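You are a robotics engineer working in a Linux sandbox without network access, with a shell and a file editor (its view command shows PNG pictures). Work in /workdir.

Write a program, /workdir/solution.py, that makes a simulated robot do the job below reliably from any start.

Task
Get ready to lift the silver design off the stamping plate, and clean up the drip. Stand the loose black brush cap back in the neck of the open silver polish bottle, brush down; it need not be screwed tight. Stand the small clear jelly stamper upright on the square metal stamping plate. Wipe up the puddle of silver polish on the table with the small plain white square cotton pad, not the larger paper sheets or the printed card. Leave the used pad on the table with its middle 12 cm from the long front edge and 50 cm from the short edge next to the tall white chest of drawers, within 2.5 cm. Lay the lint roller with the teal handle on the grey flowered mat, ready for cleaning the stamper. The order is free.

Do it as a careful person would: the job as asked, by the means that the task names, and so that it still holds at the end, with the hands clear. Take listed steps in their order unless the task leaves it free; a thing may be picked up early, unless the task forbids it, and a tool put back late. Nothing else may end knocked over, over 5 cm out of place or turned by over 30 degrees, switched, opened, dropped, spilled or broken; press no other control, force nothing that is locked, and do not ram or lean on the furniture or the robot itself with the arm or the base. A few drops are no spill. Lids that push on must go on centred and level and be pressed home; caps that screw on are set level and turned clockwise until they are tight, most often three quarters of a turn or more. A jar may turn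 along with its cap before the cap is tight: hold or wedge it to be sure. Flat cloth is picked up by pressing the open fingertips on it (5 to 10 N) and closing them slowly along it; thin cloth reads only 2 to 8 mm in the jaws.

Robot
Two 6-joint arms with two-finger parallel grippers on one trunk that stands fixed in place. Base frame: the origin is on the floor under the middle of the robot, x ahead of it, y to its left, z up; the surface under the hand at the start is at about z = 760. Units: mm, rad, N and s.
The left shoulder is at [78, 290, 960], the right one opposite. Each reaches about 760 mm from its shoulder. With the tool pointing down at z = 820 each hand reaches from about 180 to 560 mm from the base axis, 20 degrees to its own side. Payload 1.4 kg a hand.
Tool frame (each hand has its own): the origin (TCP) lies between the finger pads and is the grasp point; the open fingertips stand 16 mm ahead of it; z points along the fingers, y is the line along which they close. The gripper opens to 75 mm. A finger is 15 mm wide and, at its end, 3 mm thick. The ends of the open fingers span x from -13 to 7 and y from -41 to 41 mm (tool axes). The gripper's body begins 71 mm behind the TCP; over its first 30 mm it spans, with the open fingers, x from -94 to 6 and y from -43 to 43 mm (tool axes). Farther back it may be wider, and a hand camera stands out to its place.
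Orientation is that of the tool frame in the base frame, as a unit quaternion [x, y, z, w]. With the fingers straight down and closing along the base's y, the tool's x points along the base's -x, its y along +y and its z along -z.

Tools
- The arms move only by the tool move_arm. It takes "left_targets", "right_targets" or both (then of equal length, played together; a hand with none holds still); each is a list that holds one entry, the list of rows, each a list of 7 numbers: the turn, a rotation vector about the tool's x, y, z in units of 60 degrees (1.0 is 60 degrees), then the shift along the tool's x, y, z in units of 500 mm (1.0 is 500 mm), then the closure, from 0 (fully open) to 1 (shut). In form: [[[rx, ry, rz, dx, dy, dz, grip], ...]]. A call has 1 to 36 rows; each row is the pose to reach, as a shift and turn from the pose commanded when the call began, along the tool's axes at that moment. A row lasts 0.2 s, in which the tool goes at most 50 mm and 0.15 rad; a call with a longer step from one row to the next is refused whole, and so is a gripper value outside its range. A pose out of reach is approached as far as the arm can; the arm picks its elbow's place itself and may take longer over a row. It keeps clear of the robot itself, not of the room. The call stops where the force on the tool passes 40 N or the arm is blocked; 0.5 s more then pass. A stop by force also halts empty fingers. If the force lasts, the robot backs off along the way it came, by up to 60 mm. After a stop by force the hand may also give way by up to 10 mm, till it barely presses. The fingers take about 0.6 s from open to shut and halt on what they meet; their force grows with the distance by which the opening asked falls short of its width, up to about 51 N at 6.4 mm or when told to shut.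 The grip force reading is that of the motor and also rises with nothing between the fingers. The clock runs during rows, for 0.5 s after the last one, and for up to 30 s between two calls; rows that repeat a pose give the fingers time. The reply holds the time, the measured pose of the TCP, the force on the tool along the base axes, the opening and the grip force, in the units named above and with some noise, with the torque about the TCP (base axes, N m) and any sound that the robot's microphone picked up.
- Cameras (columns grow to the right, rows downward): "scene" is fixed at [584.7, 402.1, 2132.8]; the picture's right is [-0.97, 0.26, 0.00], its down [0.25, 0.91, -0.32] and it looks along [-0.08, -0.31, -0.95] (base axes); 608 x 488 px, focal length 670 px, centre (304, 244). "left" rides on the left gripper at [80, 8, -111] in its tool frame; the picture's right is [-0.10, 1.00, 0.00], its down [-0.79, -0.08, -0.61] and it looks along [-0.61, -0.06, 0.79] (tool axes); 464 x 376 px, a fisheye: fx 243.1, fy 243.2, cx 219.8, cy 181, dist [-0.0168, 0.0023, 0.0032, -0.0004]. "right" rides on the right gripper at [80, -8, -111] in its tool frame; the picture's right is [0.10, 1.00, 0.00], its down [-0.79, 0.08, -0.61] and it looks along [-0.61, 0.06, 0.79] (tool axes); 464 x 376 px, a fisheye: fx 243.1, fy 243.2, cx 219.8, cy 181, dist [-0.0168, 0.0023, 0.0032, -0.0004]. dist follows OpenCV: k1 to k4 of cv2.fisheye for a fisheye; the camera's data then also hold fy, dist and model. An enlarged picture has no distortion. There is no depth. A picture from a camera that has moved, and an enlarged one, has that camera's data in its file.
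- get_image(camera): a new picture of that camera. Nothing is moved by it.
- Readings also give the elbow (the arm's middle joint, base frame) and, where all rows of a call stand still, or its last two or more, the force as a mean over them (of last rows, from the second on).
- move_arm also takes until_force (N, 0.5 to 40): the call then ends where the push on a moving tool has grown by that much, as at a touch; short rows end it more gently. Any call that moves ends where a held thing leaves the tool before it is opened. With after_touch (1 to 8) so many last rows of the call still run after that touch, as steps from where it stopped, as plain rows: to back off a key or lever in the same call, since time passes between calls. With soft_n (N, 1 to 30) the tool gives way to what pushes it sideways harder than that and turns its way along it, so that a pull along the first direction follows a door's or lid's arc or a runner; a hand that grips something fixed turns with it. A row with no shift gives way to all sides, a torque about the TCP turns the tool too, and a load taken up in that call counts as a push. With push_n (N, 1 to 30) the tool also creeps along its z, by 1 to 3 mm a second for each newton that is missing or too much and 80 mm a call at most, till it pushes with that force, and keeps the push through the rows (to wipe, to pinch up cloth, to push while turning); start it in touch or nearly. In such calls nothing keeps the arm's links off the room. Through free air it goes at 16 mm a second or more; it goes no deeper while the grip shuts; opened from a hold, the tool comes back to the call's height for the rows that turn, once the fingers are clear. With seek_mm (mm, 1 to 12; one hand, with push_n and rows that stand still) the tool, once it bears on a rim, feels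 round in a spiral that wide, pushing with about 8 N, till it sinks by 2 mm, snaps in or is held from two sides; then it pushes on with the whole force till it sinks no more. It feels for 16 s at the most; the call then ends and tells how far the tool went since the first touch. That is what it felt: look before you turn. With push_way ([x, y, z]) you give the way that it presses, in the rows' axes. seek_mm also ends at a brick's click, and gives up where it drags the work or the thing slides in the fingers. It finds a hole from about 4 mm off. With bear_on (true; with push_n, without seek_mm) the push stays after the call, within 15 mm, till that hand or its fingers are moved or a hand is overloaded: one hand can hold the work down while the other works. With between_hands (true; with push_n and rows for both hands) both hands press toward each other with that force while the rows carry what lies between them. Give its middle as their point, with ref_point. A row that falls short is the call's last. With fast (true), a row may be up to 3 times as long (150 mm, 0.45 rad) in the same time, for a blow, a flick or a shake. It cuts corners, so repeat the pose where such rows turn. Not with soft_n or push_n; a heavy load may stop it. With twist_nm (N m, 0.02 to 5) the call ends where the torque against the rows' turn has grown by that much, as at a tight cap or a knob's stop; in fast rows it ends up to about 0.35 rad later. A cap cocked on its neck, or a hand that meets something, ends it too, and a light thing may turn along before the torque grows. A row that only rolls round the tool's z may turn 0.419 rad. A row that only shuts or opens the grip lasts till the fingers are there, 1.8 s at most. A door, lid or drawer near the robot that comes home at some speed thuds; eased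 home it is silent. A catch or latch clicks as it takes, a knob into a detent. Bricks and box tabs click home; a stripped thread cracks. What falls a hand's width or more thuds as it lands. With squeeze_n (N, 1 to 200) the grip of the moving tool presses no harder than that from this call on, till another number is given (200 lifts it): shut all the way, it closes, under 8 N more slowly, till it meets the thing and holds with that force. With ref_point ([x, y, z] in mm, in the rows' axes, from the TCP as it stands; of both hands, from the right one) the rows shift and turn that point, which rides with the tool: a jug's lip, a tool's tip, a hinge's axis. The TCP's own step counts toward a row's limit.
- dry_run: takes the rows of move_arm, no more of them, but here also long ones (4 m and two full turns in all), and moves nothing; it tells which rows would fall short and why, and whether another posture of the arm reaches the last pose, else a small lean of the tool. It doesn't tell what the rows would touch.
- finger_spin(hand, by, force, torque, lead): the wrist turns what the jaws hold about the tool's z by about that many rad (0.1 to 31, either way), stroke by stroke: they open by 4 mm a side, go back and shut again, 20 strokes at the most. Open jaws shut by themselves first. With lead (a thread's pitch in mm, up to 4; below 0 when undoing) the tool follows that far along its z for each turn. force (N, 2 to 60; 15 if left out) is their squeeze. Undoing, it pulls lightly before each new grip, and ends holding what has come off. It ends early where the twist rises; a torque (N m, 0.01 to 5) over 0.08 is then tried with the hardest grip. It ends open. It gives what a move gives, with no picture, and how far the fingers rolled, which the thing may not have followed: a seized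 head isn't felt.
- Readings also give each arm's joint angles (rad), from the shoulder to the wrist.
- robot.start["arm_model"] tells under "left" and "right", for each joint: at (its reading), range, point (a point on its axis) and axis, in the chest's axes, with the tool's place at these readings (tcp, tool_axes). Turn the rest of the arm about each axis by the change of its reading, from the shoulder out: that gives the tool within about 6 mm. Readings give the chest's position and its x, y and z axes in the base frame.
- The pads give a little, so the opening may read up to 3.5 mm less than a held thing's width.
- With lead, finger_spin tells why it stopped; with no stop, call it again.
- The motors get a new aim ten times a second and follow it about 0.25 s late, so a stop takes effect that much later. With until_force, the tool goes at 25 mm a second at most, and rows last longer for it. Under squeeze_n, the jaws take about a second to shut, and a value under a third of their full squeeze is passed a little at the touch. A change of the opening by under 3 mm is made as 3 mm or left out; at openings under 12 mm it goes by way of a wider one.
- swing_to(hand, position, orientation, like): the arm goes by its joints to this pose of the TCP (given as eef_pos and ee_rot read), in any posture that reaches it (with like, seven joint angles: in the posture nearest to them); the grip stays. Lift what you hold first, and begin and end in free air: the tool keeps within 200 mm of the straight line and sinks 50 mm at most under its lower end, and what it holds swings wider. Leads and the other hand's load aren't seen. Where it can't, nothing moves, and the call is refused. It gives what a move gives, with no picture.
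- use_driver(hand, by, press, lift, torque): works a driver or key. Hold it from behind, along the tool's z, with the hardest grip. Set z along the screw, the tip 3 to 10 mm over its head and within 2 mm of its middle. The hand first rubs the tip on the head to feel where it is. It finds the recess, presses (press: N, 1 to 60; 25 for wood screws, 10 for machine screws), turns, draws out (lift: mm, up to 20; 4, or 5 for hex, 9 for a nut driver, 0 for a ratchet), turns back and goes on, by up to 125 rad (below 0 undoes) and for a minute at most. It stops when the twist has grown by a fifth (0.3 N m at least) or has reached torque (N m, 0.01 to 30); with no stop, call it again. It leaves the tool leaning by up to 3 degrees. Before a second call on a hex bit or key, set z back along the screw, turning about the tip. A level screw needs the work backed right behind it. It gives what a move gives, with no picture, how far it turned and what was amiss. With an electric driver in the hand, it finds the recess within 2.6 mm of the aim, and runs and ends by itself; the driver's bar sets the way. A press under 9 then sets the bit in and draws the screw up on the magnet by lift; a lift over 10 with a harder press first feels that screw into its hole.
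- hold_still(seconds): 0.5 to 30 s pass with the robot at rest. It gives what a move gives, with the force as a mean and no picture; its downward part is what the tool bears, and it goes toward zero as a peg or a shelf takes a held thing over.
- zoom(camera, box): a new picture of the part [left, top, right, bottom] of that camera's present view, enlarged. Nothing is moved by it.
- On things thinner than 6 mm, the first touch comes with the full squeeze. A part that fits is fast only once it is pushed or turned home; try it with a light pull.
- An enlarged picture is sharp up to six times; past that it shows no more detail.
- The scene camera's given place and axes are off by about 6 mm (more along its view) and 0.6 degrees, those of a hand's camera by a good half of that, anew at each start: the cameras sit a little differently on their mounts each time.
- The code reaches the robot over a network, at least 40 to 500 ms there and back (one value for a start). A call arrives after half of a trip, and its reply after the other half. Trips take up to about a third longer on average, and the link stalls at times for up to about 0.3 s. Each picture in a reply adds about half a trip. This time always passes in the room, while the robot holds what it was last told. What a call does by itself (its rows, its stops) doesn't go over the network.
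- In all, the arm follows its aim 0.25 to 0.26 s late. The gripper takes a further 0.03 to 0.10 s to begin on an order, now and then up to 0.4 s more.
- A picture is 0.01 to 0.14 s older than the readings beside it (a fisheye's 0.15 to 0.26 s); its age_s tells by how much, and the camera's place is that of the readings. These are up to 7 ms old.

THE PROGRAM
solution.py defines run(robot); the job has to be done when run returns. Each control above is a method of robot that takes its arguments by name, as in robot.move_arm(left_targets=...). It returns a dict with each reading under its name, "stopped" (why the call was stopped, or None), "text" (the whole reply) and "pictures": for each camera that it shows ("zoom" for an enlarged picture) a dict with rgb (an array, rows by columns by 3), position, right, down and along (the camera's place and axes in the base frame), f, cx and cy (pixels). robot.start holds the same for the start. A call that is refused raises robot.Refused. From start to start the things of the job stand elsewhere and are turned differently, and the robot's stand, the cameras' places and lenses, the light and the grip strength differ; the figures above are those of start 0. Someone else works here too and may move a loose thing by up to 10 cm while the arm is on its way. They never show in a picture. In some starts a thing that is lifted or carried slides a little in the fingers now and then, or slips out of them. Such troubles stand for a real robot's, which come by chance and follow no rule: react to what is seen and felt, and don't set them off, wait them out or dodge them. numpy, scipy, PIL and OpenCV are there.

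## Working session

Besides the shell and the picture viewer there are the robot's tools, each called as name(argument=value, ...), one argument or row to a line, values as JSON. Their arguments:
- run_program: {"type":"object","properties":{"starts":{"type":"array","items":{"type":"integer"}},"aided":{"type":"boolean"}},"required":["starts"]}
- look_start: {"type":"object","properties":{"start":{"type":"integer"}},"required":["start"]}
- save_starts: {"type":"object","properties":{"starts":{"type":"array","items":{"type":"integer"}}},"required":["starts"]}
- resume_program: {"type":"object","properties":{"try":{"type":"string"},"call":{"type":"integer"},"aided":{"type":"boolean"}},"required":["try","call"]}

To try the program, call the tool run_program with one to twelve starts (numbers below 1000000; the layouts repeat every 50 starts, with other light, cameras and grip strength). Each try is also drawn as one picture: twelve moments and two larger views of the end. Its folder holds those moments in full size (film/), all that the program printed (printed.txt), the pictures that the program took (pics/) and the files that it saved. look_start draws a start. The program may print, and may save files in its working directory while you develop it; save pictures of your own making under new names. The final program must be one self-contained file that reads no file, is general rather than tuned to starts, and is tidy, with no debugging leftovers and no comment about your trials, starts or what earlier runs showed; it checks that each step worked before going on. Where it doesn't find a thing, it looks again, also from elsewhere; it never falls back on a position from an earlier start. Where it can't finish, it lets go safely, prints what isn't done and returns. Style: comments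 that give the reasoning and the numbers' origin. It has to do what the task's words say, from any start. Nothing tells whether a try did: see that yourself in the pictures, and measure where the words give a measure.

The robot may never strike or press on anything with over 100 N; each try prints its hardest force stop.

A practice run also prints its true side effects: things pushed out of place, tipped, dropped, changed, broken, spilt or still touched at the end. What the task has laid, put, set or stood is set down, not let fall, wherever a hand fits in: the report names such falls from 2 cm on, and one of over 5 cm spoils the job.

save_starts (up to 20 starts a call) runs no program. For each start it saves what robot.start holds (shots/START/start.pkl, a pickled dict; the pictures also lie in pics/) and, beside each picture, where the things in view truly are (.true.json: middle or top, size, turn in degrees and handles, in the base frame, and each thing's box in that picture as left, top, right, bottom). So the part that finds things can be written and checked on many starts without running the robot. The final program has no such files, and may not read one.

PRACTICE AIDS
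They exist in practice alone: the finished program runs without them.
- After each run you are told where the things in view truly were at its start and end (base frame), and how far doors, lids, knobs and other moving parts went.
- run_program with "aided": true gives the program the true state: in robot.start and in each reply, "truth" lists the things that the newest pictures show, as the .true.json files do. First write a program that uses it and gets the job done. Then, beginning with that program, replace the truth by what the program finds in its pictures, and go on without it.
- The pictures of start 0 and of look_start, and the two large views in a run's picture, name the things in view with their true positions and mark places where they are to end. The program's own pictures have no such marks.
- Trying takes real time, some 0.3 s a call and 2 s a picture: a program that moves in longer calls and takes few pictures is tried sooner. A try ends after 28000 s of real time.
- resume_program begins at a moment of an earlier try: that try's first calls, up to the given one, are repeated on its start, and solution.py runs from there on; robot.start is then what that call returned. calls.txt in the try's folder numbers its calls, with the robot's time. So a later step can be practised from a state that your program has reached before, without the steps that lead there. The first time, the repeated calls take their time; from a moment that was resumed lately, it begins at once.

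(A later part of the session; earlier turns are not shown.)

View /workdir/v/a.png

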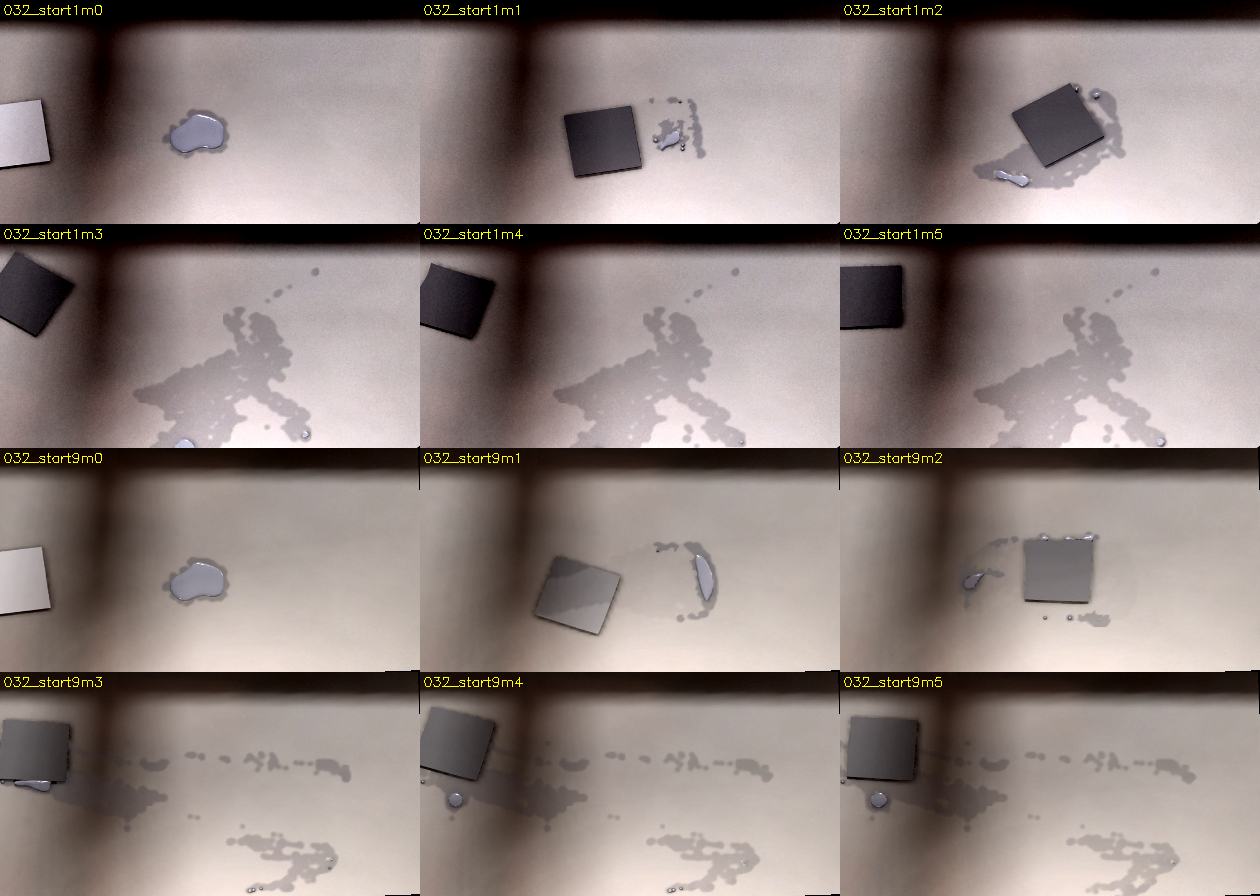

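```bash
cd /workdir && wc -l src/*.py && cat src/a_core.py src/b_outline.py
```

```text
  304 src/a_core.py
  125 src/b_outline.py
  287 src/c_arm.py
   98 src/d_plan.py
  190 src/e_things.py
  135 src/f_survey.py
  323 src/g_errand.py
  286 src/h_job.py
 1748 total
import contextlib
import copy

import cv2
import numpy as np
from scipy import ndimage
from scipy.optimize import least_squares
from scipy.spatial.transform import Rotation

# All lengths are mm, in the base frame. The things' sizes were measured in enlarged pictures.
TABLE_Z = 760.0
MAT_Z = 761.0
MAT_HALF = np.array([142.5, 210.0])
UP = np.array([0.0, 0.0, 1.0])


class Trouble(Exception):
    """A step did not work out; the caller may look again and retry."""


# ---------------------------------------------------------------- geometry

def turn(axis, angle):
    return Rotation.from_rotvec(np.multiply.outer(angle, np.eye(3)[axis])).as_matrix()


def heading(angle):
    return np.stack([np.cos(angle), np.sin(angle), np.zeros_like(angle)], -1)


def unit(v):
    return v / np.linalg.norm(v, axis=-1, keepdims=True)


def rotvec(R):
    return Rotation.from_matrix(R).as_rotvec()


def spin(v):
    return Rotation.from_rotvec(v).as_matrix()


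def at_height(p, z):
    return np.array([p[0], p[1], z], float)


def combinations(*values):
    return [a.ravel() for a in np.meshgrid(*values, indexing="ij")]


def leaning(azimuth, lean):
    """Tool axes with the fingers leaning from straight down toward an azimuth, closing level."""
    return turn(2, azimuth) @ turn(1, np.pi - lean)


def grid(centre, half, step, yaw=0.0):
    """Points of a level rectangle; rows run along its own x, columns along its y."""
    x, y = (np.arange(-h, h + step / 2, step) for h in half)
    R = turn(2, yaw)
    return centre + x[:, None, None] * R[:, 0] + y[None, :, None] * R[:, 1]


def corners(centre, half, yaw=0.0):
    signs = np.array([[1, 1], [1, -1], [-1, -1], [-1, 1]])
    return centre + (signs * half) @ turn(2, yaw)[:, :2].T


def grey(rgb):
    return cv2.cvtColor(rgb, cv2.COLOR_RGB2GRAY).astype(np.float32)


def peak(values):
    """Place of the largest value along the last axis, refined by a parabola, and that value."""
    k = np.clip(values.argmax(-1), 1, values.shape[-1] - 2)[..., None]
    a, b, c = (np.take_along_axis(values, k + i, -1)[..., 0] for i in (-1, 0, 1))
    return k[..., 0] + np.clip((c - a) / np.maximum(2 * (2 * b - a - c), 1e-9), -1, 1), b


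# ---------------------------------------------------------------- cameras

class View:
    """A picture and the camera that took it."""

    def __init__(self, picture):
        self.rgb = picture["rgb"]
        self.C = np.array(picture["position"], float)
        u, _, vt = np.linalg.svd(np.stack([picture[k] for k in ("right", "down", "along")], 1))
        self.R = u @ vt
        self.f = np.array([picture["f"], picture.get("fy", picture["f"])])
        self.centre = np.array([picture["cx"], picture["cy"]]) - 0.5  # arrays index pixel middles
        self.dist = picture["dist"] if picture.get("model") == "fisheye" else None
        self.size = np.array(self.rgb.shape[1::-1])

    def placed(self, C, R):
        other = copy.copy(self)
        other.C, other.R = C, R
        return other

    def nudged(self, v):
        return self.placed(self.C + v[3:6], self.R @ spin(v[:3]))

    def _stretch(self, angle):
        return np.polyval([*self.dist[::-1], 1.0], angle * angle)

    def pixels(self, points):
        d = (np.asarray(points, float) - self.C) @ self.R
        if self.dist is None:
            return d[..., :2] / np.maximum(d[..., 2:], 1e-3) * self.f + self.centre
        r = np.hypot(d[..., :1], d[..., 1:2]) + 1e-9
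        angle = np.arctan2(r, d[..., 2:])
        return d[..., :2] / r * angle * self._stretch(angle) * self.f + self.centre

    def rays(self, pixels):
        n = (np.asarray(pixels, float) - self.centre) / self.f
        if self.dist is None:
            return unit(np.concatenate([n, np.ones_like(n[..., :1])], -1)) @ self.R.T
        angle = r = np.linalg.norm(n, axis=-1, keepdims=True) + 1e-9
        for _ in range(3):
            angle = r / self._stretch(angle)
        return np.concatenate([n / r * np.sin(angle), np.cos(angle)], -1) @ self.R.T

    def hit(self, pixels, z):
        d = self.rays(pixels)
        return self.C + d * (z - self.C[2]) / np.minimum(d[..., 2:], -1e-3)

    def inset(self, points):
        """How many pixels inside the picture's frame the points fall."""
        uv = self.pixels(points)
        return np.minimum(uv, self.size - 1 - uv).min(-1)

    def sample(self, points, image=None):
        uv = self.pixels(points).astype(np.float32)
        return cv2.remap(self.rgb if image is None else image, uv, None, cv2.INTER_LINEAR,
                         borderMode=cv2.BORDER_REPLICATE)


def mosaic(views, points):
    """Colours of a 2-D array of points, blended from overlapping views; black where unseen."""
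    total = np.zeros(points.shape, np.float32)
    weight = np.zeros(points.shape[:2] + (1,), np.float32)
    for view in views:
        w = np.clip(view.inset(points), 0, 30)[..., None]
        if w.any():
            total += view.sample(points) * w
            weight += w
    return total / np.maximum(weight, 1e-6)


class SceneCamera:
    """The fixed camera. Its given place is only approximate, until the mat has refined it."""

    def __init__(self, robot):
        self.robot = robot
        self.view = View(robot.start["pictures"]["scene"])

    def picture(self):
        picture = self.robot.get_image(camera="scene")["pictures"]["scene"]
        return View(picture).placed(self.view.C, self.view.R)

    def cover(self, outline, step):
        """Enlarged pictures that together show a convex outline at about step mm a pixel."""
        view = self.view
        uv = view.pixels(outline)
        depth = (outline.mean(0) - view.C) @ view.R[:, 2]
        size = view.size * np.clip(step * view.f[0] / depth, 1 / 6, 1)
        low = np.clip(uv.min(0), 0, view.size - size)
        high = np.clip(uv.max(0) - size, low, view.size - size)
        counts = np.ceil((high - low) / (0.95 * size)).astype(int) + 1
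        views = []
        for u, v in zip(*combinations(*(np.linspace(*a) for a in zip(low, high, counts)))):
            box = np.float32([u, v] + size * np.array([[0, 0], [1, 0], [1, 1], [0, 1]]))
            if cv2.intersectConvexConvex(box, np.float32(uv))[0] > 1:
                reply = self.robot.zoom(camera="scene", box=box[[0, 2]].ravel().tolist())
                views.append(View(reply["pictures"]["zoom"]).placed(view.C, view.R))
        return views


class Mat:
    """The flowered mat: a sharp top view of it is the map by which the hands find their place."""

    STEP = 0.4

    def __init__(self, scene):
        self.scene, self._rays = scene, {}
        self.refresh(trust=1.0)

    def outline(self, margin=0.0):
        return corners(self.centre, MAT_HALF + margin, self.yaw)

    def local(self, points):
        return ((points - self.centre) @ turn(2, self.yaw))[..., :2]

    def refresh(self, trust=1e4):
        """Finds the mat and maps it. Only the first time may that move the scene camera's place."""
        self._find_roughly()
        self._fit_edges(self.scene.cover(self.outline(30), self.STEP), trust)
        self.points = grid(self.centre, MAT_HALF + 25, self.STEP, self.yaw)
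        self.rgb = mosaic(self.views, self.points)
        self.grey = grey(self.rgb)
        seen = ndimage.minimum_filter(self.grey, 9) > 0
        self._soft = cv2.GaussianBlur(self.grey, (0, 0), 1.2) * seen

    def _find_roughly(self):
        """The rectangle of the mat's size that is darker inside than outside on all four sides."""
        view, step, best = self.scene.picture(), 4.0, (0.0,)
        nx, ny = np.round(MAT_HALF / step).astype(int)
        for yaw in np.radians(np.arange(-30, 31, 1.5)):
            points = grid(np.array([620.0, 0.0, MAT_Z]), (360, 520), step, yaw)
            shade = np.log(grey(view.sample(points)) + 5)
            score = 0.0
            for axis, half, length in ((0, nx, ny), (1, ny, nx)):
                rise = np.roll(shade, -2, axis) - np.roll(shade, 2, axis)
                for side in (1, -1):
                    edge = ndimage.uniform_filter1d(np.clip(side * rise, -0.4, 0.4), 2 * length, 1 - axis)
                    score = score + np.roll(edge, -side * half, axis) / 4
            k = np.unravel_index(score.argmax(), score.shape)
            best = max(best, (score[k], yaw, points[k]), key=lambda b: b[0])
        if best[0] < 0.12:
            raise Trouble("the mat is not in sight")
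        _, self.yaw, self.centre = best

    def _fit_edges(self, views, trust):
        """Four straight edges of known length fix the camera's height and lean over the table."""
        given, centre, yaw = self.scene.view, self.centre, self.yaw
        v = np.zeros(9)

        def errors(v, edges):
            camera, R = given.nudged(v), turn(2, yaw + v[8])
            off = [((camera.hit(uv, MAT_Z) - centre - [v[6], v[7], 0]) @ R)[:, axis] - place
                   for axis, place, uv in edges]
            return np.concatenate(off + [trust * v[:3] / 0.06, trust * v[3:6] / 50])

        for reach in (12, 3, 1.5):
            edges, camera = [], given.nudged(v)
            self.views = [view.placed(camera.C, camera.R) for view in views]
            for axis, side in ((0, 1), (0, -1), (1, 1), (1, -1)):
                along = np.arange(20 - MAT_HALF[1 - axis], MAT_HALF[1 - axis] - 20, 3.0)
                out = side * turn(2, self.yaw)[:, axis]
                line = self.centre + MAT_HALF[axis] * out + along[:, None] * turn(2, self.yaw)[:, 1 - axis]
                shade = grey(mosaic(self.views, line[:, None] + np.arange(-reach, reach, 0.2)[:, None] * out))
                k, rise = peak(ndimage.gaussian_filter1d(shade, 2, axis=1, order=1))
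                good = (rise > 2) & (shade.min(1) > 0)
                found = line + (0.2 * k - reach)[:, None] * out
                edges.append((axis, side * MAT_HALF[axis], camera.pixels(found[good])))
            fit = least_squares(errors, v, args=(edges,), loss="cauchy", f_scale=reach / 10,
                                x_scale=[0.001] * 3 + [1] * 5 + [0.001])
            v = fit.x
            self.centre, self.yaw = centre + [v[6], v[7], 0], yaw + v[8]
        if (np.abs(fit.fun) < 0.3).sum() < 150:
            raise Trouble("the mat's edges are not clear")
        self.scene.view = camera = given.nudged(v)
        self.views = [view.placed(camera.C, camera.R) for view in views]

    def _expected(self, view):
        """The map as a camera would see it, and where it is known."""
        key = (*view.f, *view.centre)
        if key not in self._rays:
            u, v = ((np.arange(2 * n) + 0.5) / 2 - 0.5 for n in view.size)
            self._rays[key] = (view.rays(np.stack(np.meshgrid(u, v), -1)) @ view.R).astype(np.float32)
        d = self._rays[key] @ (view.R.T @ turn(2, self.yaw)).astype(np.float32)
        start = self.local(view.C) - self.local(self.points[0, 0])
        place = (start + d[..., :2] * ((MAT_Z - view.C[2]) / np.minimum(d[..., 2:], -1e-3))) / self.STEP
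        image = cv2.remap(self._soft, place[..., ::-1].astype(np.float32), None, cv2.INTER_LINEAR)
        image, known = (cv2.resize(a, tuple(view.size), interpolation=cv2.INTER_AREA)
                        for a in (image, np.float32(image > 0)))
        return image, known > 0.99

    def _matches(self, view, shade, reach, half):
        """Map points and the pixels at which the patches round them are really seen."""
        expected, known = self._expected(view)
        known = ndimage.minimum_filter(known, 2 * half + 1, mode="constant")
        padded = cv2.copyMakeBorder(shade, *[reach] * 4, cv2.BORDER_REPLICATE)
        pairs = []
        for y, x in np.argwhere(known[::half, ::half]) * half:
            patch = expected[y - half:y + half + 1, x - half:x + half + 1]
            if patch.std() < 8:
                continue
            window = padded[y - half:y + half + 1 + 2 * reach, x - half:x + half + 1 + 2 * reach]
            fit = cv2.matchTemplate(window, patch, cv2.TM_CCOEFF_NORMED)
            _, best, _, (i, j) = cv2.minMaxLoc(fit)
            if best > 0.65 and 0 < min(i, j) and max(i, j) < 2 * reach:
                pairs.append((x, y, x + peak(fit[j])[0] - reach, y + peak(fit[:, i])[0] - reach))
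        pairs = np.array(pairs, float).reshape(-1, 4)
        return view.hit(pairs[:, :2], MAT_Z), pairs[:, 2:]

    def locate(self, view, reach):
        """A hand camera's true place, searched within reach pixels; None if the match is poor."""
        shade, v = grey(view.rgb), np.zeros(6)

        def errors(v, points, seen):
            return np.concatenate([(view.nudged(v).pixels(points) - seen).ravel(), v[:3] * 2, v[3:] / 30])

        for reach, half in ((reach, 14), (6, 10), (3, 8), (3, 8), (3, 8)):
            found, before = self._matches(view.nudged(v), shade, reach, half), v
            if len(found[0]) < 12:
                return None
            for scale in (reach / 3, reach / 10):
                fit = least_squares(errors, v, args=found, loss="cauchy", f_scale=scale,
                                    x_scale=[0.005] * 3 + [1] * 3)
                v = fit.x
            if reach == 3 and np.abs(v - before)[3:].max() < 0.3:
                break
        good = np.linalg.norm(fit.fun[:-6].reshape(-1, 2), axis=1) < 0.6
        return view.nudged(v) if good.sum() >= 45 and good.mean() > 0.6 else None


# ---------------------------------------------------------------- outlines

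class Edges:
    """The edges of a view, faint and strong alike, against which outlines are scored."""

    def __init__(self, view, blur):
        self.view = view
        shade = cv2.GaussianBlur(np.log(view.rgb.astype(np.float32) + 12), (0, 0), blur)
        gy, gx = np.gradient(shade * blur, axis=(0, 1))
        field = np.dstack([(gx * gx - gy * gy).mean(2), (2 * gx * gy).mean(2)])  # doubled angles
        energy = cv2.GaussianBlur((gx * gx + gy * gy).mean(2), (0, 0), 2 * blur)
        self.seen = seen = ndimage.minimum_filter(view.rgb.max(2), int(6 * blur)) > 0
        grain = 4 * np.percentile(energy[seen], 15) if seen.any() else 1.0
        self.field = field * (seen / (2 * energy + grain + 1e-4))[..., None].astype(np.float32)

    def along(self, line):
        """For lines (..., points, 3): about 1 where a piece follows an edge, -1 across one."""
        uv = self.view.pixels(line).astype(np.float32)
        t = unit(uv[..., 1:, :] - uv[..., :-1, :] + np.float32(1e-6))
        middle = (uv[..., 1:, :] + uv[..., :-1, :]) / 2
        field = lookup(self.field, middle)
        return (t[..., 1] ** 2 - t[..., 0] ** 2) * field[..., 0] - 2 * t[..., 0] * t[..., 1] * field[..., 1]

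    def score(self, lines):
        return np.concatenate([self.along(line) for line in lines], -1).mean(-1)


def lookup(image, uv):
    """Values of an image at any number of places; zero outside of it."""
    flat = uv.reshape(-1, 2).astype(np.float32)
    padded = np.pad(flat, ((0, 512 - len(flat) % 512), (0, 0))).reshape(-1, 512, 2)
    values = cv2.remap(image, padded, None, cv2.INTER_LINEAR)
    return values.reshape(-1, *image.shape[2:])[:len(flat)].reshape(uv.shape[:-1] + image.shape[2:])


def search(score, start, reach, step, halvings=0):
    """The parameters within reach of start that score best, on a grid and then on finer ones."""
    best, reach, step = (np.array(a, float) for a in (start, reach, step))
    counts = np.round(reach / step).astype(int)
    for _ in range(halvings + 1):
        tried = best + np.stack(combinations(*(np.arange(-n, n + 1) for n in counts)), -1) * step
        scores = np.concatenate([score(part) for part in np.array_split(tried, len(tried) // 3000 + 1)])
        best, step, counts = tried[scores.argmax()], step / 2, np.minimum(counts, 2)
    return best, scores.max()


def arc(centre, axis, radius, eye, first=-np.pi, last=np.pi, count=33):
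    """Part of a circle round an axis; the angles count from the side that faces the eye."""
    side = unit(np.cross(axis, eye - centre) + 1e-9)
    near = np.cross(side, axis)
    angles = np.linspace(first, last, count)[:, None]
    return centre[..., None, :] + radius * (np.cos(angles) * near[..., None, :] + np.sin(angles) * side[..., None, :])


def flanks(a, b, radius, eye, count=9):
    """The two straight outlines of a cylinder from a to b."""
    axis = unit(b - a)
    away = np.cross(axis, eye - a) + 1e-9
    distance = np.linalg.norm(away, axis=-1, keepdims=True)
    side, toward = away / distance, np.minimum(radius / distance, 1)
    line = a[..., None, :] + np.linspace(0, 1, count)[:, None] * (b - a)[..., None, :]
    return [line + radius * (toward * np.cross(side, axis) + s * np.sqrt(1 - toward ** 2) * side)[..., None, :]
            for s in (1, -1)]


def polyline(vertices, count):
    """Lines through vertices (..., n, 3), each side cut into count pieces."""
    return np.concatenate([np.linspace(vertices[..., i, :], vertices[..., i + 1, :], count, endpoint=False, axis=-2)
                           for i in range(vertices.shape[-2] - 1)] + [vertices[..., -1:, :]], -2)


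def disc(radius):
    return cv2.getStructuringElement(cv2.MORPH_ELLIPSE, (2 * int(radius) + 1,) * 2)


def broad(mask, radius):
    """The parts of a mask in which a disc of so many pixels fits."""
    return cv2.morphologyEx(np.uint8(mask), cv2.MORPH_OPEN, disc(radius)) > 0


class Plan(Edges):
    """Views from one place as one picture of a level rectangle, as if taken straight from above."""

    def __init__(self, views, centre, half, step, margin=0.0):
        self.points, self.step, self.z = grid(centre, np.add(half, margin), step), step, centre[2]
        eye = views[0].C
        cy, cx, f = (eye - self.points[0, 0]) / step + [0.5, 0.5, 0]
        super().__init__(View(dict(rgb=mosaic(views, self.points).astype(np.uint8), position=eye, right=[0, 1, 0],
                                   down=[1, 0, 0], along=-UP, f=f, cx=cx, cy=cy)), 1.2)
        shade, skip = np.log(grey(self.view.rgb) + 12), int(4 / step)
        coarse, rim = shade[::skip, ::skip], int(margin / 4) + 1
        ground = ndimage.percentile_filter(coarse[rim:-rim, rim:-rim], 30, 31)  # of the 12 cm around
        self.relief = shade - cv2.resize(np.pad(ground, rim, "edge"), tuple(self.view.size))

    def blurred(self, image, mm):
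        return cv2.GaussianBlur(np.float32(image), (0, 0), mm / self.step)

    def distance_to(self, mask):
        """A function that gives the level distance of points from a mask; large outside the plan."""
        nearness = np.maximum(100 - self.step * cv2.distanceTransform(np.uint8(~mask), cv2.DIST_L2, 5), 0)
        return lambda points: 100 - lookup(nearness, (points[..., 1::-1] - self.points[0, 0, 1::-1]) / self.step)

    def overhead(self, image, z):
        """An image of this plan, moved so that what is z high appears straight over its place."""
        zoom = self.zoom(z)
        warp = np.column_stack([zoom * np.eye(2), (1 - zoom) * self.view.centre])
        return cv2.warpAffine(image, warp, tuple(self.view.size), flags=cv2.INTER_LINEAR | cv2.WARP_INVERSE_MAP)

    def zoom(self, z):
        return (self.view.C[2] - self.z) / (self.view.C[2] - z)

    def scan(self, lines):
        """Scores at every place for an outline that is given round the origin, at about one height."""
        z = np.concatenate(lines)[:, 2].mean()
        ends = [polyline(line[:, 1::-1], 8) * self.zoom(z) / self.step for line in lines]
        t = unit(np.concatenate([np.diff(e, axis=0) for e in ends]) + 1e-9)
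        uv = np.round(np.concatenate([(e[1:] + e[:-1]) / 2 for e in ends])).astype(int)
        half, total = np.abs(uv).max(), 0
        for channel, weight in enumerate((t[:, 1] ** 2 - t[:, 0] ** 2, -2 * t[:, 0] * t[:, 1])):
            kernel = np.zeros((2 * half + 1,) * 2, np.float32)
            np.add.at(kernel, (uv[:, 1] + half, uv[:, 0] + half), weight / len(uv))
            total = total + cv2.filter2D(self.field[..., channel], -1, kernel, borderType=cv2.BORDER_CONSTANT)
        return self.overhead(total, z)
```

```bash
cd /workdir && cat src/c_arm.py src/d_plan.py
```

```text
# ---------------------------------------------------------------- arms

# Joint ranges and link lengths as robot.start["arm_model"] gives them (its third joint is fixed).
LOW = np.array([-2.583, -1.536, 0.035, -1.536, 0.035, -2.059])
HIGH = np.array([3.019, 2.059, 3.054, 1.536, 3.107, 2.059])
UPPER_ARM, FOREARM, FOREARM_BEND = 264.0, np.hypot(60, 245), np.arctan2(60, 245)
WRIST_TO_TCP = np.array([44.0, 0.0, 166.3])
OPEN = 75.0
# A finger's outline as its camera sees it, in tool axes, with y counted from the pad.
FINGER = np.array([(-29, 0, -14), (-20.5, 0, 0), (-8, 0, 15.5), (6.5, 0, 15.5), (6.5, 1.9, 15.8), (6.5, 2.3, 15.2),
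                   (6.5, 4.3, 4), (6.5, 6.4, -8), (6.5, 7.8, -16)])


class Arm:
    """One arm. Poses given to it and by it are true ones, as the hand camera sees them on the mat.

    The readings differ from the truth mostly by a fixed offset of each joint. These offsets are
    fitted to all sightings so far; what is left of the last sighting is applied near to it.
    """

    # Expected sizes of: joint offsets, the shoulder's place, the links' sag.
    PRIOR = np.array([0.04] * 6 + [8.0] * 3 + [0.015] * 2)

    def __init__(self, robot, side):
        self.robot, self.side = robot, side
        self.sign = 1.0 if side == "right" else -1.0
        self.shoulder = np.array([60.0, -300.0 * self.sign, 960.0])
        self.reply = robot.start
        self.anchor()
        self.closure = 0.0
        self.mat = None
        self.errors = np.zeros(len(self.PRIOR))
        self.sightings = []
        self.rest = None
        self.lens = View(robot.start["pictures"][side])
        p, R = self.reading()
        self.mount = R.T @ (self.lens.C - p), R.T @ self.lens.R

    # -- readings and kinematics

    def reading(self):
        return (np.array(self.reply[self.side + "_eef_pos"], float),
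                Rotation.from_quat(self.reply[self.side + "_ee_rot"]).as_matrix())

    def joints(self):
        return np.delete(self.reply[self.side + "_joint angles"], 2)

    def width(self):
        return self.reply[self.side + "_width"]

    def links(self, q):
        """Shoulder, elbow, both wrist points, and the tool's place and axes, for joint angles."""
        R = turn(2, self.sign * q[..., 0])
        points = [self.shoulder + R @ [20.0, 0, 0]]
        for joint, link in ((1, [0, 0, UPPER_ARM]), (2, [-60.0, 0, 245]), (3, [0, 0, 74.0])):
            R = R @ turn(1, q[..., joint])
            points.append(points[-1] + R @ link)
        R = R @ turn(0, self.sign * (q[..., 4] - np.pi / 2)) @ turn(2, self.sign * q[..., 5])
        return (*points, points[-1] + R @ WRIST_TO_TCP, R)

    def forward(self, q):
        return self.links(q)[4:]

    def inverse(self, p, R):
        """Joint angles (elbow up) for tool poses, and by how much the arm could stretch farther."""
        x, z = R[..., 0], R[..., 2]
        wrist = p - R @ WRIST_TO_TCP - self.shoulder
        azimuth = np.arctan2(wrist[..., 1], wrist[..., 0])
        out, side = heading(azimuth), heading(azimuth + np.pi / 2)
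        pitch = np.arctan2((z * out).sum(-1), z[..., 2]) % (2 * np.pi)
        r = (wrist * out).sum(-1) - 20 - 74 * np.sin(pitch)
        h = wrist[..., 2] - 74 * np.cos(pitch)
        span = np.hypot(r, h)
        bend = np.arccos(np.clip((span ** 2 - UPPER_ARM ** 2 - FOREARM ** 2) / (2 * UPPER_ARM * FOREARM), -1, 1))
        lift = np.arctan2(r, h) - np.arctan2(FOREARM * np.sin(bend), UPPER_ARM + FOREARM * np.cos(bend))
        x0 = np.cos(pitch)[..., None] * out - np.sin(pitch)[..., None] * UP
        roll = np.arctan2((x * np.cross(z, x0)).sum(-1), (x * x0).sum(-1))
        yaw = -np.arcsin(np.clip((z * side).sum(-1), -1, 1))
        elbow = bend + FOREARM_BEND
        q = [self.sign * azimuth, lift, elbow, pitch - lift - elbow, np.pi / 2 + self.sign * yaw, self.sign * roll]
        return np.stack(q, -1), UPPER_ARM + FOREARM - span

    def _offsets(self, q, errors):
        sag = np.zeros_like(q)
        forearm = np.sin(q[..., 1] + q[..., 2] - FOREARM_BEND)
        sag[..., 1] = errors[9] * (np.sin(q[..., 1]) + forearm / 2)
        sag[..., 2] = errors[10] * forearm
        return errors[:6] + sag

    def _modelled(self, q, errors):
        p, R = self.forward(q + self._offsets(q, errors))
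        return p + errors[6:9], R

    def _leftover(self, q):
        if self.rest is None:
            return np.zeros(6)
        near, rest = self.rest
        return np.exp(-np.sum((q - near) ** 2, -1) / 0.25)[..., None] * rest

    def true_pose(self, q):
        p, R = self._modelled(q, self.errors)
        rest = self._leftover(q)
        return p + rest[..., :3], spin(rest[..., 3:]) @ R

    def pose(self):
        return self.true_pose(self.joints())

    def solve(self, p, R):
        """The joint readings at which the tool truly has a pose, and the reach to spare."""
        p = p - self.errors[6:9]
        q, _ = self.inverse(p, R)
        rest = self._leftover(q - self._offsets(q, self.errors))
        q, spare = self.inverse(p - rest[..., :3], spin(-rest[..., 3:]) @ R)
        q = q - self._offsets(q, self.errors)
        bend = q[..., 2] - FOREARM_BEND  # the controller, too, must take the elbow for bent
        return q, np.minimum(spare, (UPPER_ARM + FOREARM) * bend * np.abs(bend) / 8)

    # -- the hand camera

    def _camera(self, p, R):
        return p + R @ self.mount[0], R @ self.mount[1]

    def find_fingers(self):
        """Corrects the camera's place on the hand by the outlines of the open fingers."""
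        p, R = self.pose()
        view = self.enlarged(p + np.array([[6, 39, 15], [6, -39, 15]]) @ R.T, 14).placed(*self.mount)
        finger = polyline(FINGER, 4) + [0, self.width() / 2, 0]
        offset = np.zeros(3)
        for blur, reach, step, halvings in ((3, 12, 1, 0), (1.2, 1, 0.25, 1)):
            edges = Edges(view, blur)
            offset, score = search(lambda v: edges.score([v[:, None] + finger * [1, s, 1] for s in (1, -1)]),
                                   offset, [reach] * 3, [step] * 3, halvings)
        if score > 0.55:
            self.mount = self.mount[0] - offset, self.mount[1]
        return score > 0.55

    def camera(self):
        return self.lens.placed(*self._camera(*self.pose()))

    def picture(self):
        picture = self.robot.get_image(camera=self.side)["pictures"][self.side]
        return View(picture).placed(*self._camera(*self.pose()))

    def enlarged(self, points, margin=8):
        """An enlarged picture of the part of the view that holds the points."""
        camera = self.camera()
        uv = camera.pixels(points)
        half = max((np.ptp(uv, axis=0) / 2).max() + margin, 40)
        middle = (uv.min(0) + uv.max(0)) / 2
        box = np.concatenate([np.maximum(middle - half, 0), np.minimum(middle + half, camera.size)])
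        if (box[2:] - box[:2]).min() < 20:
            raise Trouble("the place to look at is out of the hand camera's view")
        view = View(self.robot.zoom(camera=self.side, box=box.tolist())["pictures"]["zoom"])
        return view.placed(camera.C, camera.R)

    def locate(self):
        """Finds the hand's true pose over the mat. Returns the picture, or None if it did not."""
        self.reply = self.robot.hold_still(seconds=0.5)
        picture = self.picture()
        view = self.mat.locate(picture, 12) if self.sightings else None
        view = view or self.mat.locate(picture, 36)  # 6 degrees and 20 mm at the worst
        if view is None:
            return None
        q = self.joints()
        self.sightings = [s for s in self.sightings if np.abs(s[0] - q).max() > 0.04] + [(q, view.C, view.R)]
        qs, Cs, Rs = map(np.array, zip(*self.sightings))

        def misses(errors):  # the joints' play is about 1.5 mm and 0.3 degrees
            C, R = self._camera(*self._modelled(qs, errors))
            turns = rotvec(R @ Rs.transpose(0, 2, 1))
            return np.concatenate([(C - Cs).ravel() / 1.5, turns.ravel() / 0.005, errors / self.PRIOR])

        self.errors = least_squares(misses, self.errors, x_scale=self.PRIOR, loss="soft_l1", f_scale=2).x
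        R = view.R @ self.mount[1].T
        p_model, R_model = self._modelled(q, self.errors)
        self.rest = q, np.concatenate([view.C - R @ self.mount[0] - p_model, rotvec(R @ R_model.T)])
        return view

    # -- motion

    def anchor(self):
        """Counts the aim, which the readings do not tell, from where the arm now rests."""
        self.aim = self.forward(self.joints())

    def play(self, poses, opening=None, **options):
        """Sends poses (as the readings count them), a row each."""
        if opening is not None:
            self.closure = float(np.clip(1 - opening / OPEN, 0, 1))
        for first in range(0, len(poses), 36):
            p0, R0 = self.aim
            part = poses[first:first + 36]
            rows = [[*(rotvec(R0.T @ R) / (np.pi / 3)), *(R0.T @ (p - p0) / 500), self.closure] for p, R in part]
            self.reply = self.robot.move_arm(**{self.side + "_targets": [np.array(rows).tolist()]}, **options)
            self.aim = part[-1]
            if self.reply["stopped"] or "out of reach" in self.reply["text"]:
                self.anchor()
                raise Trouble(f"the {self.side} arm was stopped: {self.reply['stopped'] or 'out of reach'}")

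    @staticmethod
    def feasible(stations):
        return np.clip(stations, np.maximum(LOW + 0.005, [-9, -9, FOREARM_BEND + 0.08, -9, -9, -9]), HIGH - 0.005)

    def rows(self, stations, step):
        """Poses along straight lines in joint space, from the present aim through the stations."""
        poses, q0 = [], self.inverse(*self.aim)[0]
        for q1 in stations:
            p, R = self.forward(np.linspace(q0, q1, 21))
            longest = max(np.linalg.norm(np.diff(p, axis=0), axis=1).max() / step,
                          np.linalg.norm(rotvec(R[1:] @ R[:-1].transpose(0, 2, 1)), axis=1).max() / 0.13)
            count = max(1, int(np.ceil(20 * longest)))
            poses += zip(*self.forward(np.linspace(q0, q1, count + 1)[1:]))
            q0 = q1
        return poses

    def swing(self, stations, step=40, opening=None):
        """A move through free air that ends with a dying wiggle.

        The wiggle frees the joints of their friction's lag (up to 10 mm), so that the arm rests
        where it is aimed.
        """
        stations, wiggle = self.feasible(stations), np.array([1, 1, -1, 1.5, 1.5, 1.5]) * 0.014
        ending = [np.clip(stations[-1] + a * wiggle, LOW, HIGH) for a in (1, -0.8, 0.6, -0.4, 0.2, 0)]
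        self.play(self.rows(stations, step) + [self.forward(q) for q in ending], opening)
        self.anchor()

    def glide(self, stops, step=2.5, R=None, **options):
        """Goes through true places near by, at step mm a row, and turns to R if that is far off.

        The aim keeps the lead that it has on the tool, so the joints' friction costs nothing as long
        as they keep their direction. A turn reverses some of them, and spoils the place by 2 mm.
        """
        p, axes = self.pose()
        turning = rotvec((axes if R is None else R) @ axes.T)
        turning *= np.linalg.norm(turning) > 0.035
        path = np.vstack([p, stops])
        lengths = np.linalg.norm(np.diff(path, axis=0, prepend=path[:1]), axis=1).cumsum()
        parts = np.linspace(0, 1, int(max(lengths[-1] / step, np.linalg.norm(turning) / 0.03)) + 2)
        points = np.stack([np.interp(parts * lengths[-1], lengths, c) for c in path.T], 1)
        q, _ = self.solve(points, spin(parts[:, None] * turning) @ axes)
        self.play(list(zip(*self.forward(self.feasible(self.inverse(*self.aim)[0] + q[1:] - q[0])))), **options)

    def approach(self, p, R):
        self.glide(p, R=R)
        self.locate()

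    def nudge(self, target, point=np.zeros(3)):
        """Takes a point of the tool (in its axes) to a place near by; returns how it is seen to miss.

        Only the base, the shoulder and the wrist's pitch move, which hardly turns the tool. The
        elbow's friction would swallow 2 degrees at each change of direction.
        """
        steps = np.eye(6)[[0, 1, 3]]
        p, R = self.true_pose(self.joints() + 1e-3 * np.vstack([np.zeros(6), steps]))
        places = p + R @ point
        change = 1e-3 * np.linalg.solve((places[1:] - places[0]).T, target - places[0]) @ steps
        self.play(self.rows([self.feasible(self.inverse(*self.aim)[0] + change)], 2.5))
        self.locate()
        p, R = self.pose()
        return p + R @ point - target

    def settle(self, p, within, tries=3):
        """Nudges the hand to a place, till it is seen within so many mm of it, level and in height."""
        for _ in range(tries):
            miss = self.nudge(p)
            if np.linalg.norm(miss[:2]) < within[0] and abs(miss[2]) < within[1]:
                return
        if np.linalg.norm(miss) > 7:
            raise Trouble(f"the {self.side} hand does not get to where it is sent")

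    def rise(self, height):
        """The aim goes 8 mm farther than the tool is to, for the play of the joints as they reverse."""
        p = self.pose()[0]
        self.glide([raised(self, p, h) + 8 * UP for h in (10, height)], 6)

    def jaws(self, opening, **options):
        self.play([self.aim] * 3, opening, **options)
        return self.width()

    def aside(self, x, y, azimuth):
        """Joint angles for a place high over the arm's own side of the table, fingers down."""
        return self.inverse(np.array([x, -y * self.sign, 1005.0]), leaning(-azimuth * self.sign, 0.0))[0]

    def park(self):
        """Goes where the arm hides nothing from the scene camera."""
        self.swing([self.aside(300, 400, 0.5), self.aside(130, 490, 1.22)])


# ---------------------------------------------------------------- planning

def hand_shape(arm, opening):
    """The hand as balls (x, y, z, radius) in tool axes; from its description and side views."""
    balls = []
    for z, back, thick in ((15.5, -9, 3), (9, -14, 3.5), (2, -19, 4.5), (-6, -25, 6), (-14, -30, 9.5),
                           (-23, -37, 13), (-33, -47, 17.5), (-45, -63, 23), (-57, -86, 28)):
        for x in np.linspace(6.5, back, int((6.5 - back) / 10) + 2):
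            for y in (opening / 2, opening / 2 + thick):
                balls += [(x, y, z, 0), (x, -y, z, 0)]
    for x in np.linspace(-2, -89, 6):
        for y in np.linspace(-1, 1, 6):
            balls += [(x, y * max(38, opening / 2 + 21), -69, 9), (x, y * 38, -86, 9)]
    balls += [(-44, 0, -110, 34), (-44, 0, -135, 34), (-44, 0, -165, 40), (-44, 0, -200, 40), (-85, 0, -103, 16)]
    x, y, z = arm.mount[0]
    balls += [(rod, y, z - 12, 7) for rod in range(-10, 80, 10)] + [(x + 7.5, y, z - 10, 18)]
    return np.array(balls, float)


# An obstacle is a pair: a function that gives the level distance of points from it, and its top.
TABLE = (lambda points: np.zeros(points.shape[:-1]), MAT_Z)


def block(x, radius, top, half=(0, 0), ahead=0.0):
    """An obstacle at a thing's place: a rectangle, so far ahead along its heading, with a rim."""
    R = turn(2, x[2] if len(x) > 2 else 0.0)[:2, :2]

    def distance(points):
        local = (points[..., :2] - x[:2]) @ R - [ahead, 0]
        return np.linalg.norm(np.maximum(np.abs(local) - half, 0), axis=-1) - radius

    return distance, top


STAND = block(np.array([45.0, 0]), 0, 880, (120, 420))  # the plate that bears the robot's arms


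def clearance(balls, p, R, obstacles):
    """For each pose, the least gap between balls that ride with it and the obstacles."""
    points = p[:, None] + balls[:, :3] @ R.transpose(0, 2, 1)
    radii = np.broadcast_to(balls[:, 3], points.shape[:2])
    gaps = np.full(radii.shape, 40.0)
    for distance, top in obstacles:
        low = points[..., 2] - radii < top + 40
        gap = np.hypot(np.maximum(distance(points[low]), 0), np.maximum(points[low][:, 2] - top, 0)) - radii[low]
        gaps[low] = np.minimum(gaps[low], gap)
    return gaps.min(1)


def raised(arm, p, height, plumb=10.0):
    """A place over p: straight up at first, then also a little nearer, for the reach's sake."""
    return p + height * UP - 0.25 * max(height - plumb, 0) * unit((p - arm.shoulder) * [1, 1, 0])


def stretch(arm, p, R, plumb=10.0):
    """How near poses and the way down to them are to the arm's limits; infinite beyond them."""
    cost = 0.0
    for place in (p, raised(arm, p, max(45, plumb), plumb)):
        q, spare = arm.solve(place, R)
        room = np.minimum(q - LOW, HIGH - q).min(-1)
        near = np.exp(-np.abs(spare) / 7) + np.exp(-np.abs(room) / 0.06)
        cost = cost + np.where((spare > 2) & (room > 0.02), near, np.inf)
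    return cost


def crowding(arm, p, R, opening, obstacles, plumb=10.0):
    """How near the hand comes to things, at poses and on the way down; infinite where it touches."""
    balls = hand_shape(arm, opening)
    gaps = [clearance(balls, raised(arm, p, height, plumb), R, obstacles) for height in (0, 12, 28)]
    gap = np.min(gaps + [clearance(balls[balls[:, 2] < -20], p, R, [TABLE])], 0)
    return np.where(gap > 1.5, 3 * np.exp(-np.abs(gap) / 5), np.inf)


def cheapest(cost, further):
    """The least of cost + further(indices) and its index; further is slow, and never below 0."""
    order = np.argsort(cost)[:min(np.isfinite(cost).sum(), 12000)]
    best = (np.inf, 0)
    for first in range(0, len(order), 400):
        part = order[first:first + 400]
        if cost[part[0]] > best[0]:
            break
        total = cost[part] + further(part)
        best = min(best, (total.min(), part[total.argmin()]))
    return best


def grasp_axes(axis, across, pitch, roll):
    """Tool axes for holding a rod: the fingers close across it and point pitch off its axis.

    They come from the side opposite to across, rolled about the axis; the hand's body lies over
    the end to which the axis points, its camera over the other.
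    """
    inward = np.cos(roll)[:, None] * across + np.sin(roll)[:, None] * np.cross(axis, across)
    z = np.cos(pitch)[:, None] * axis + np.sin(pitch)[:, None] * inward
    x = np.cos(pitch)[:, None] * inward - np.sin(pitch)[:, None] * axis
    return np.stack([x, np.cross(z, x), z], -1)
```

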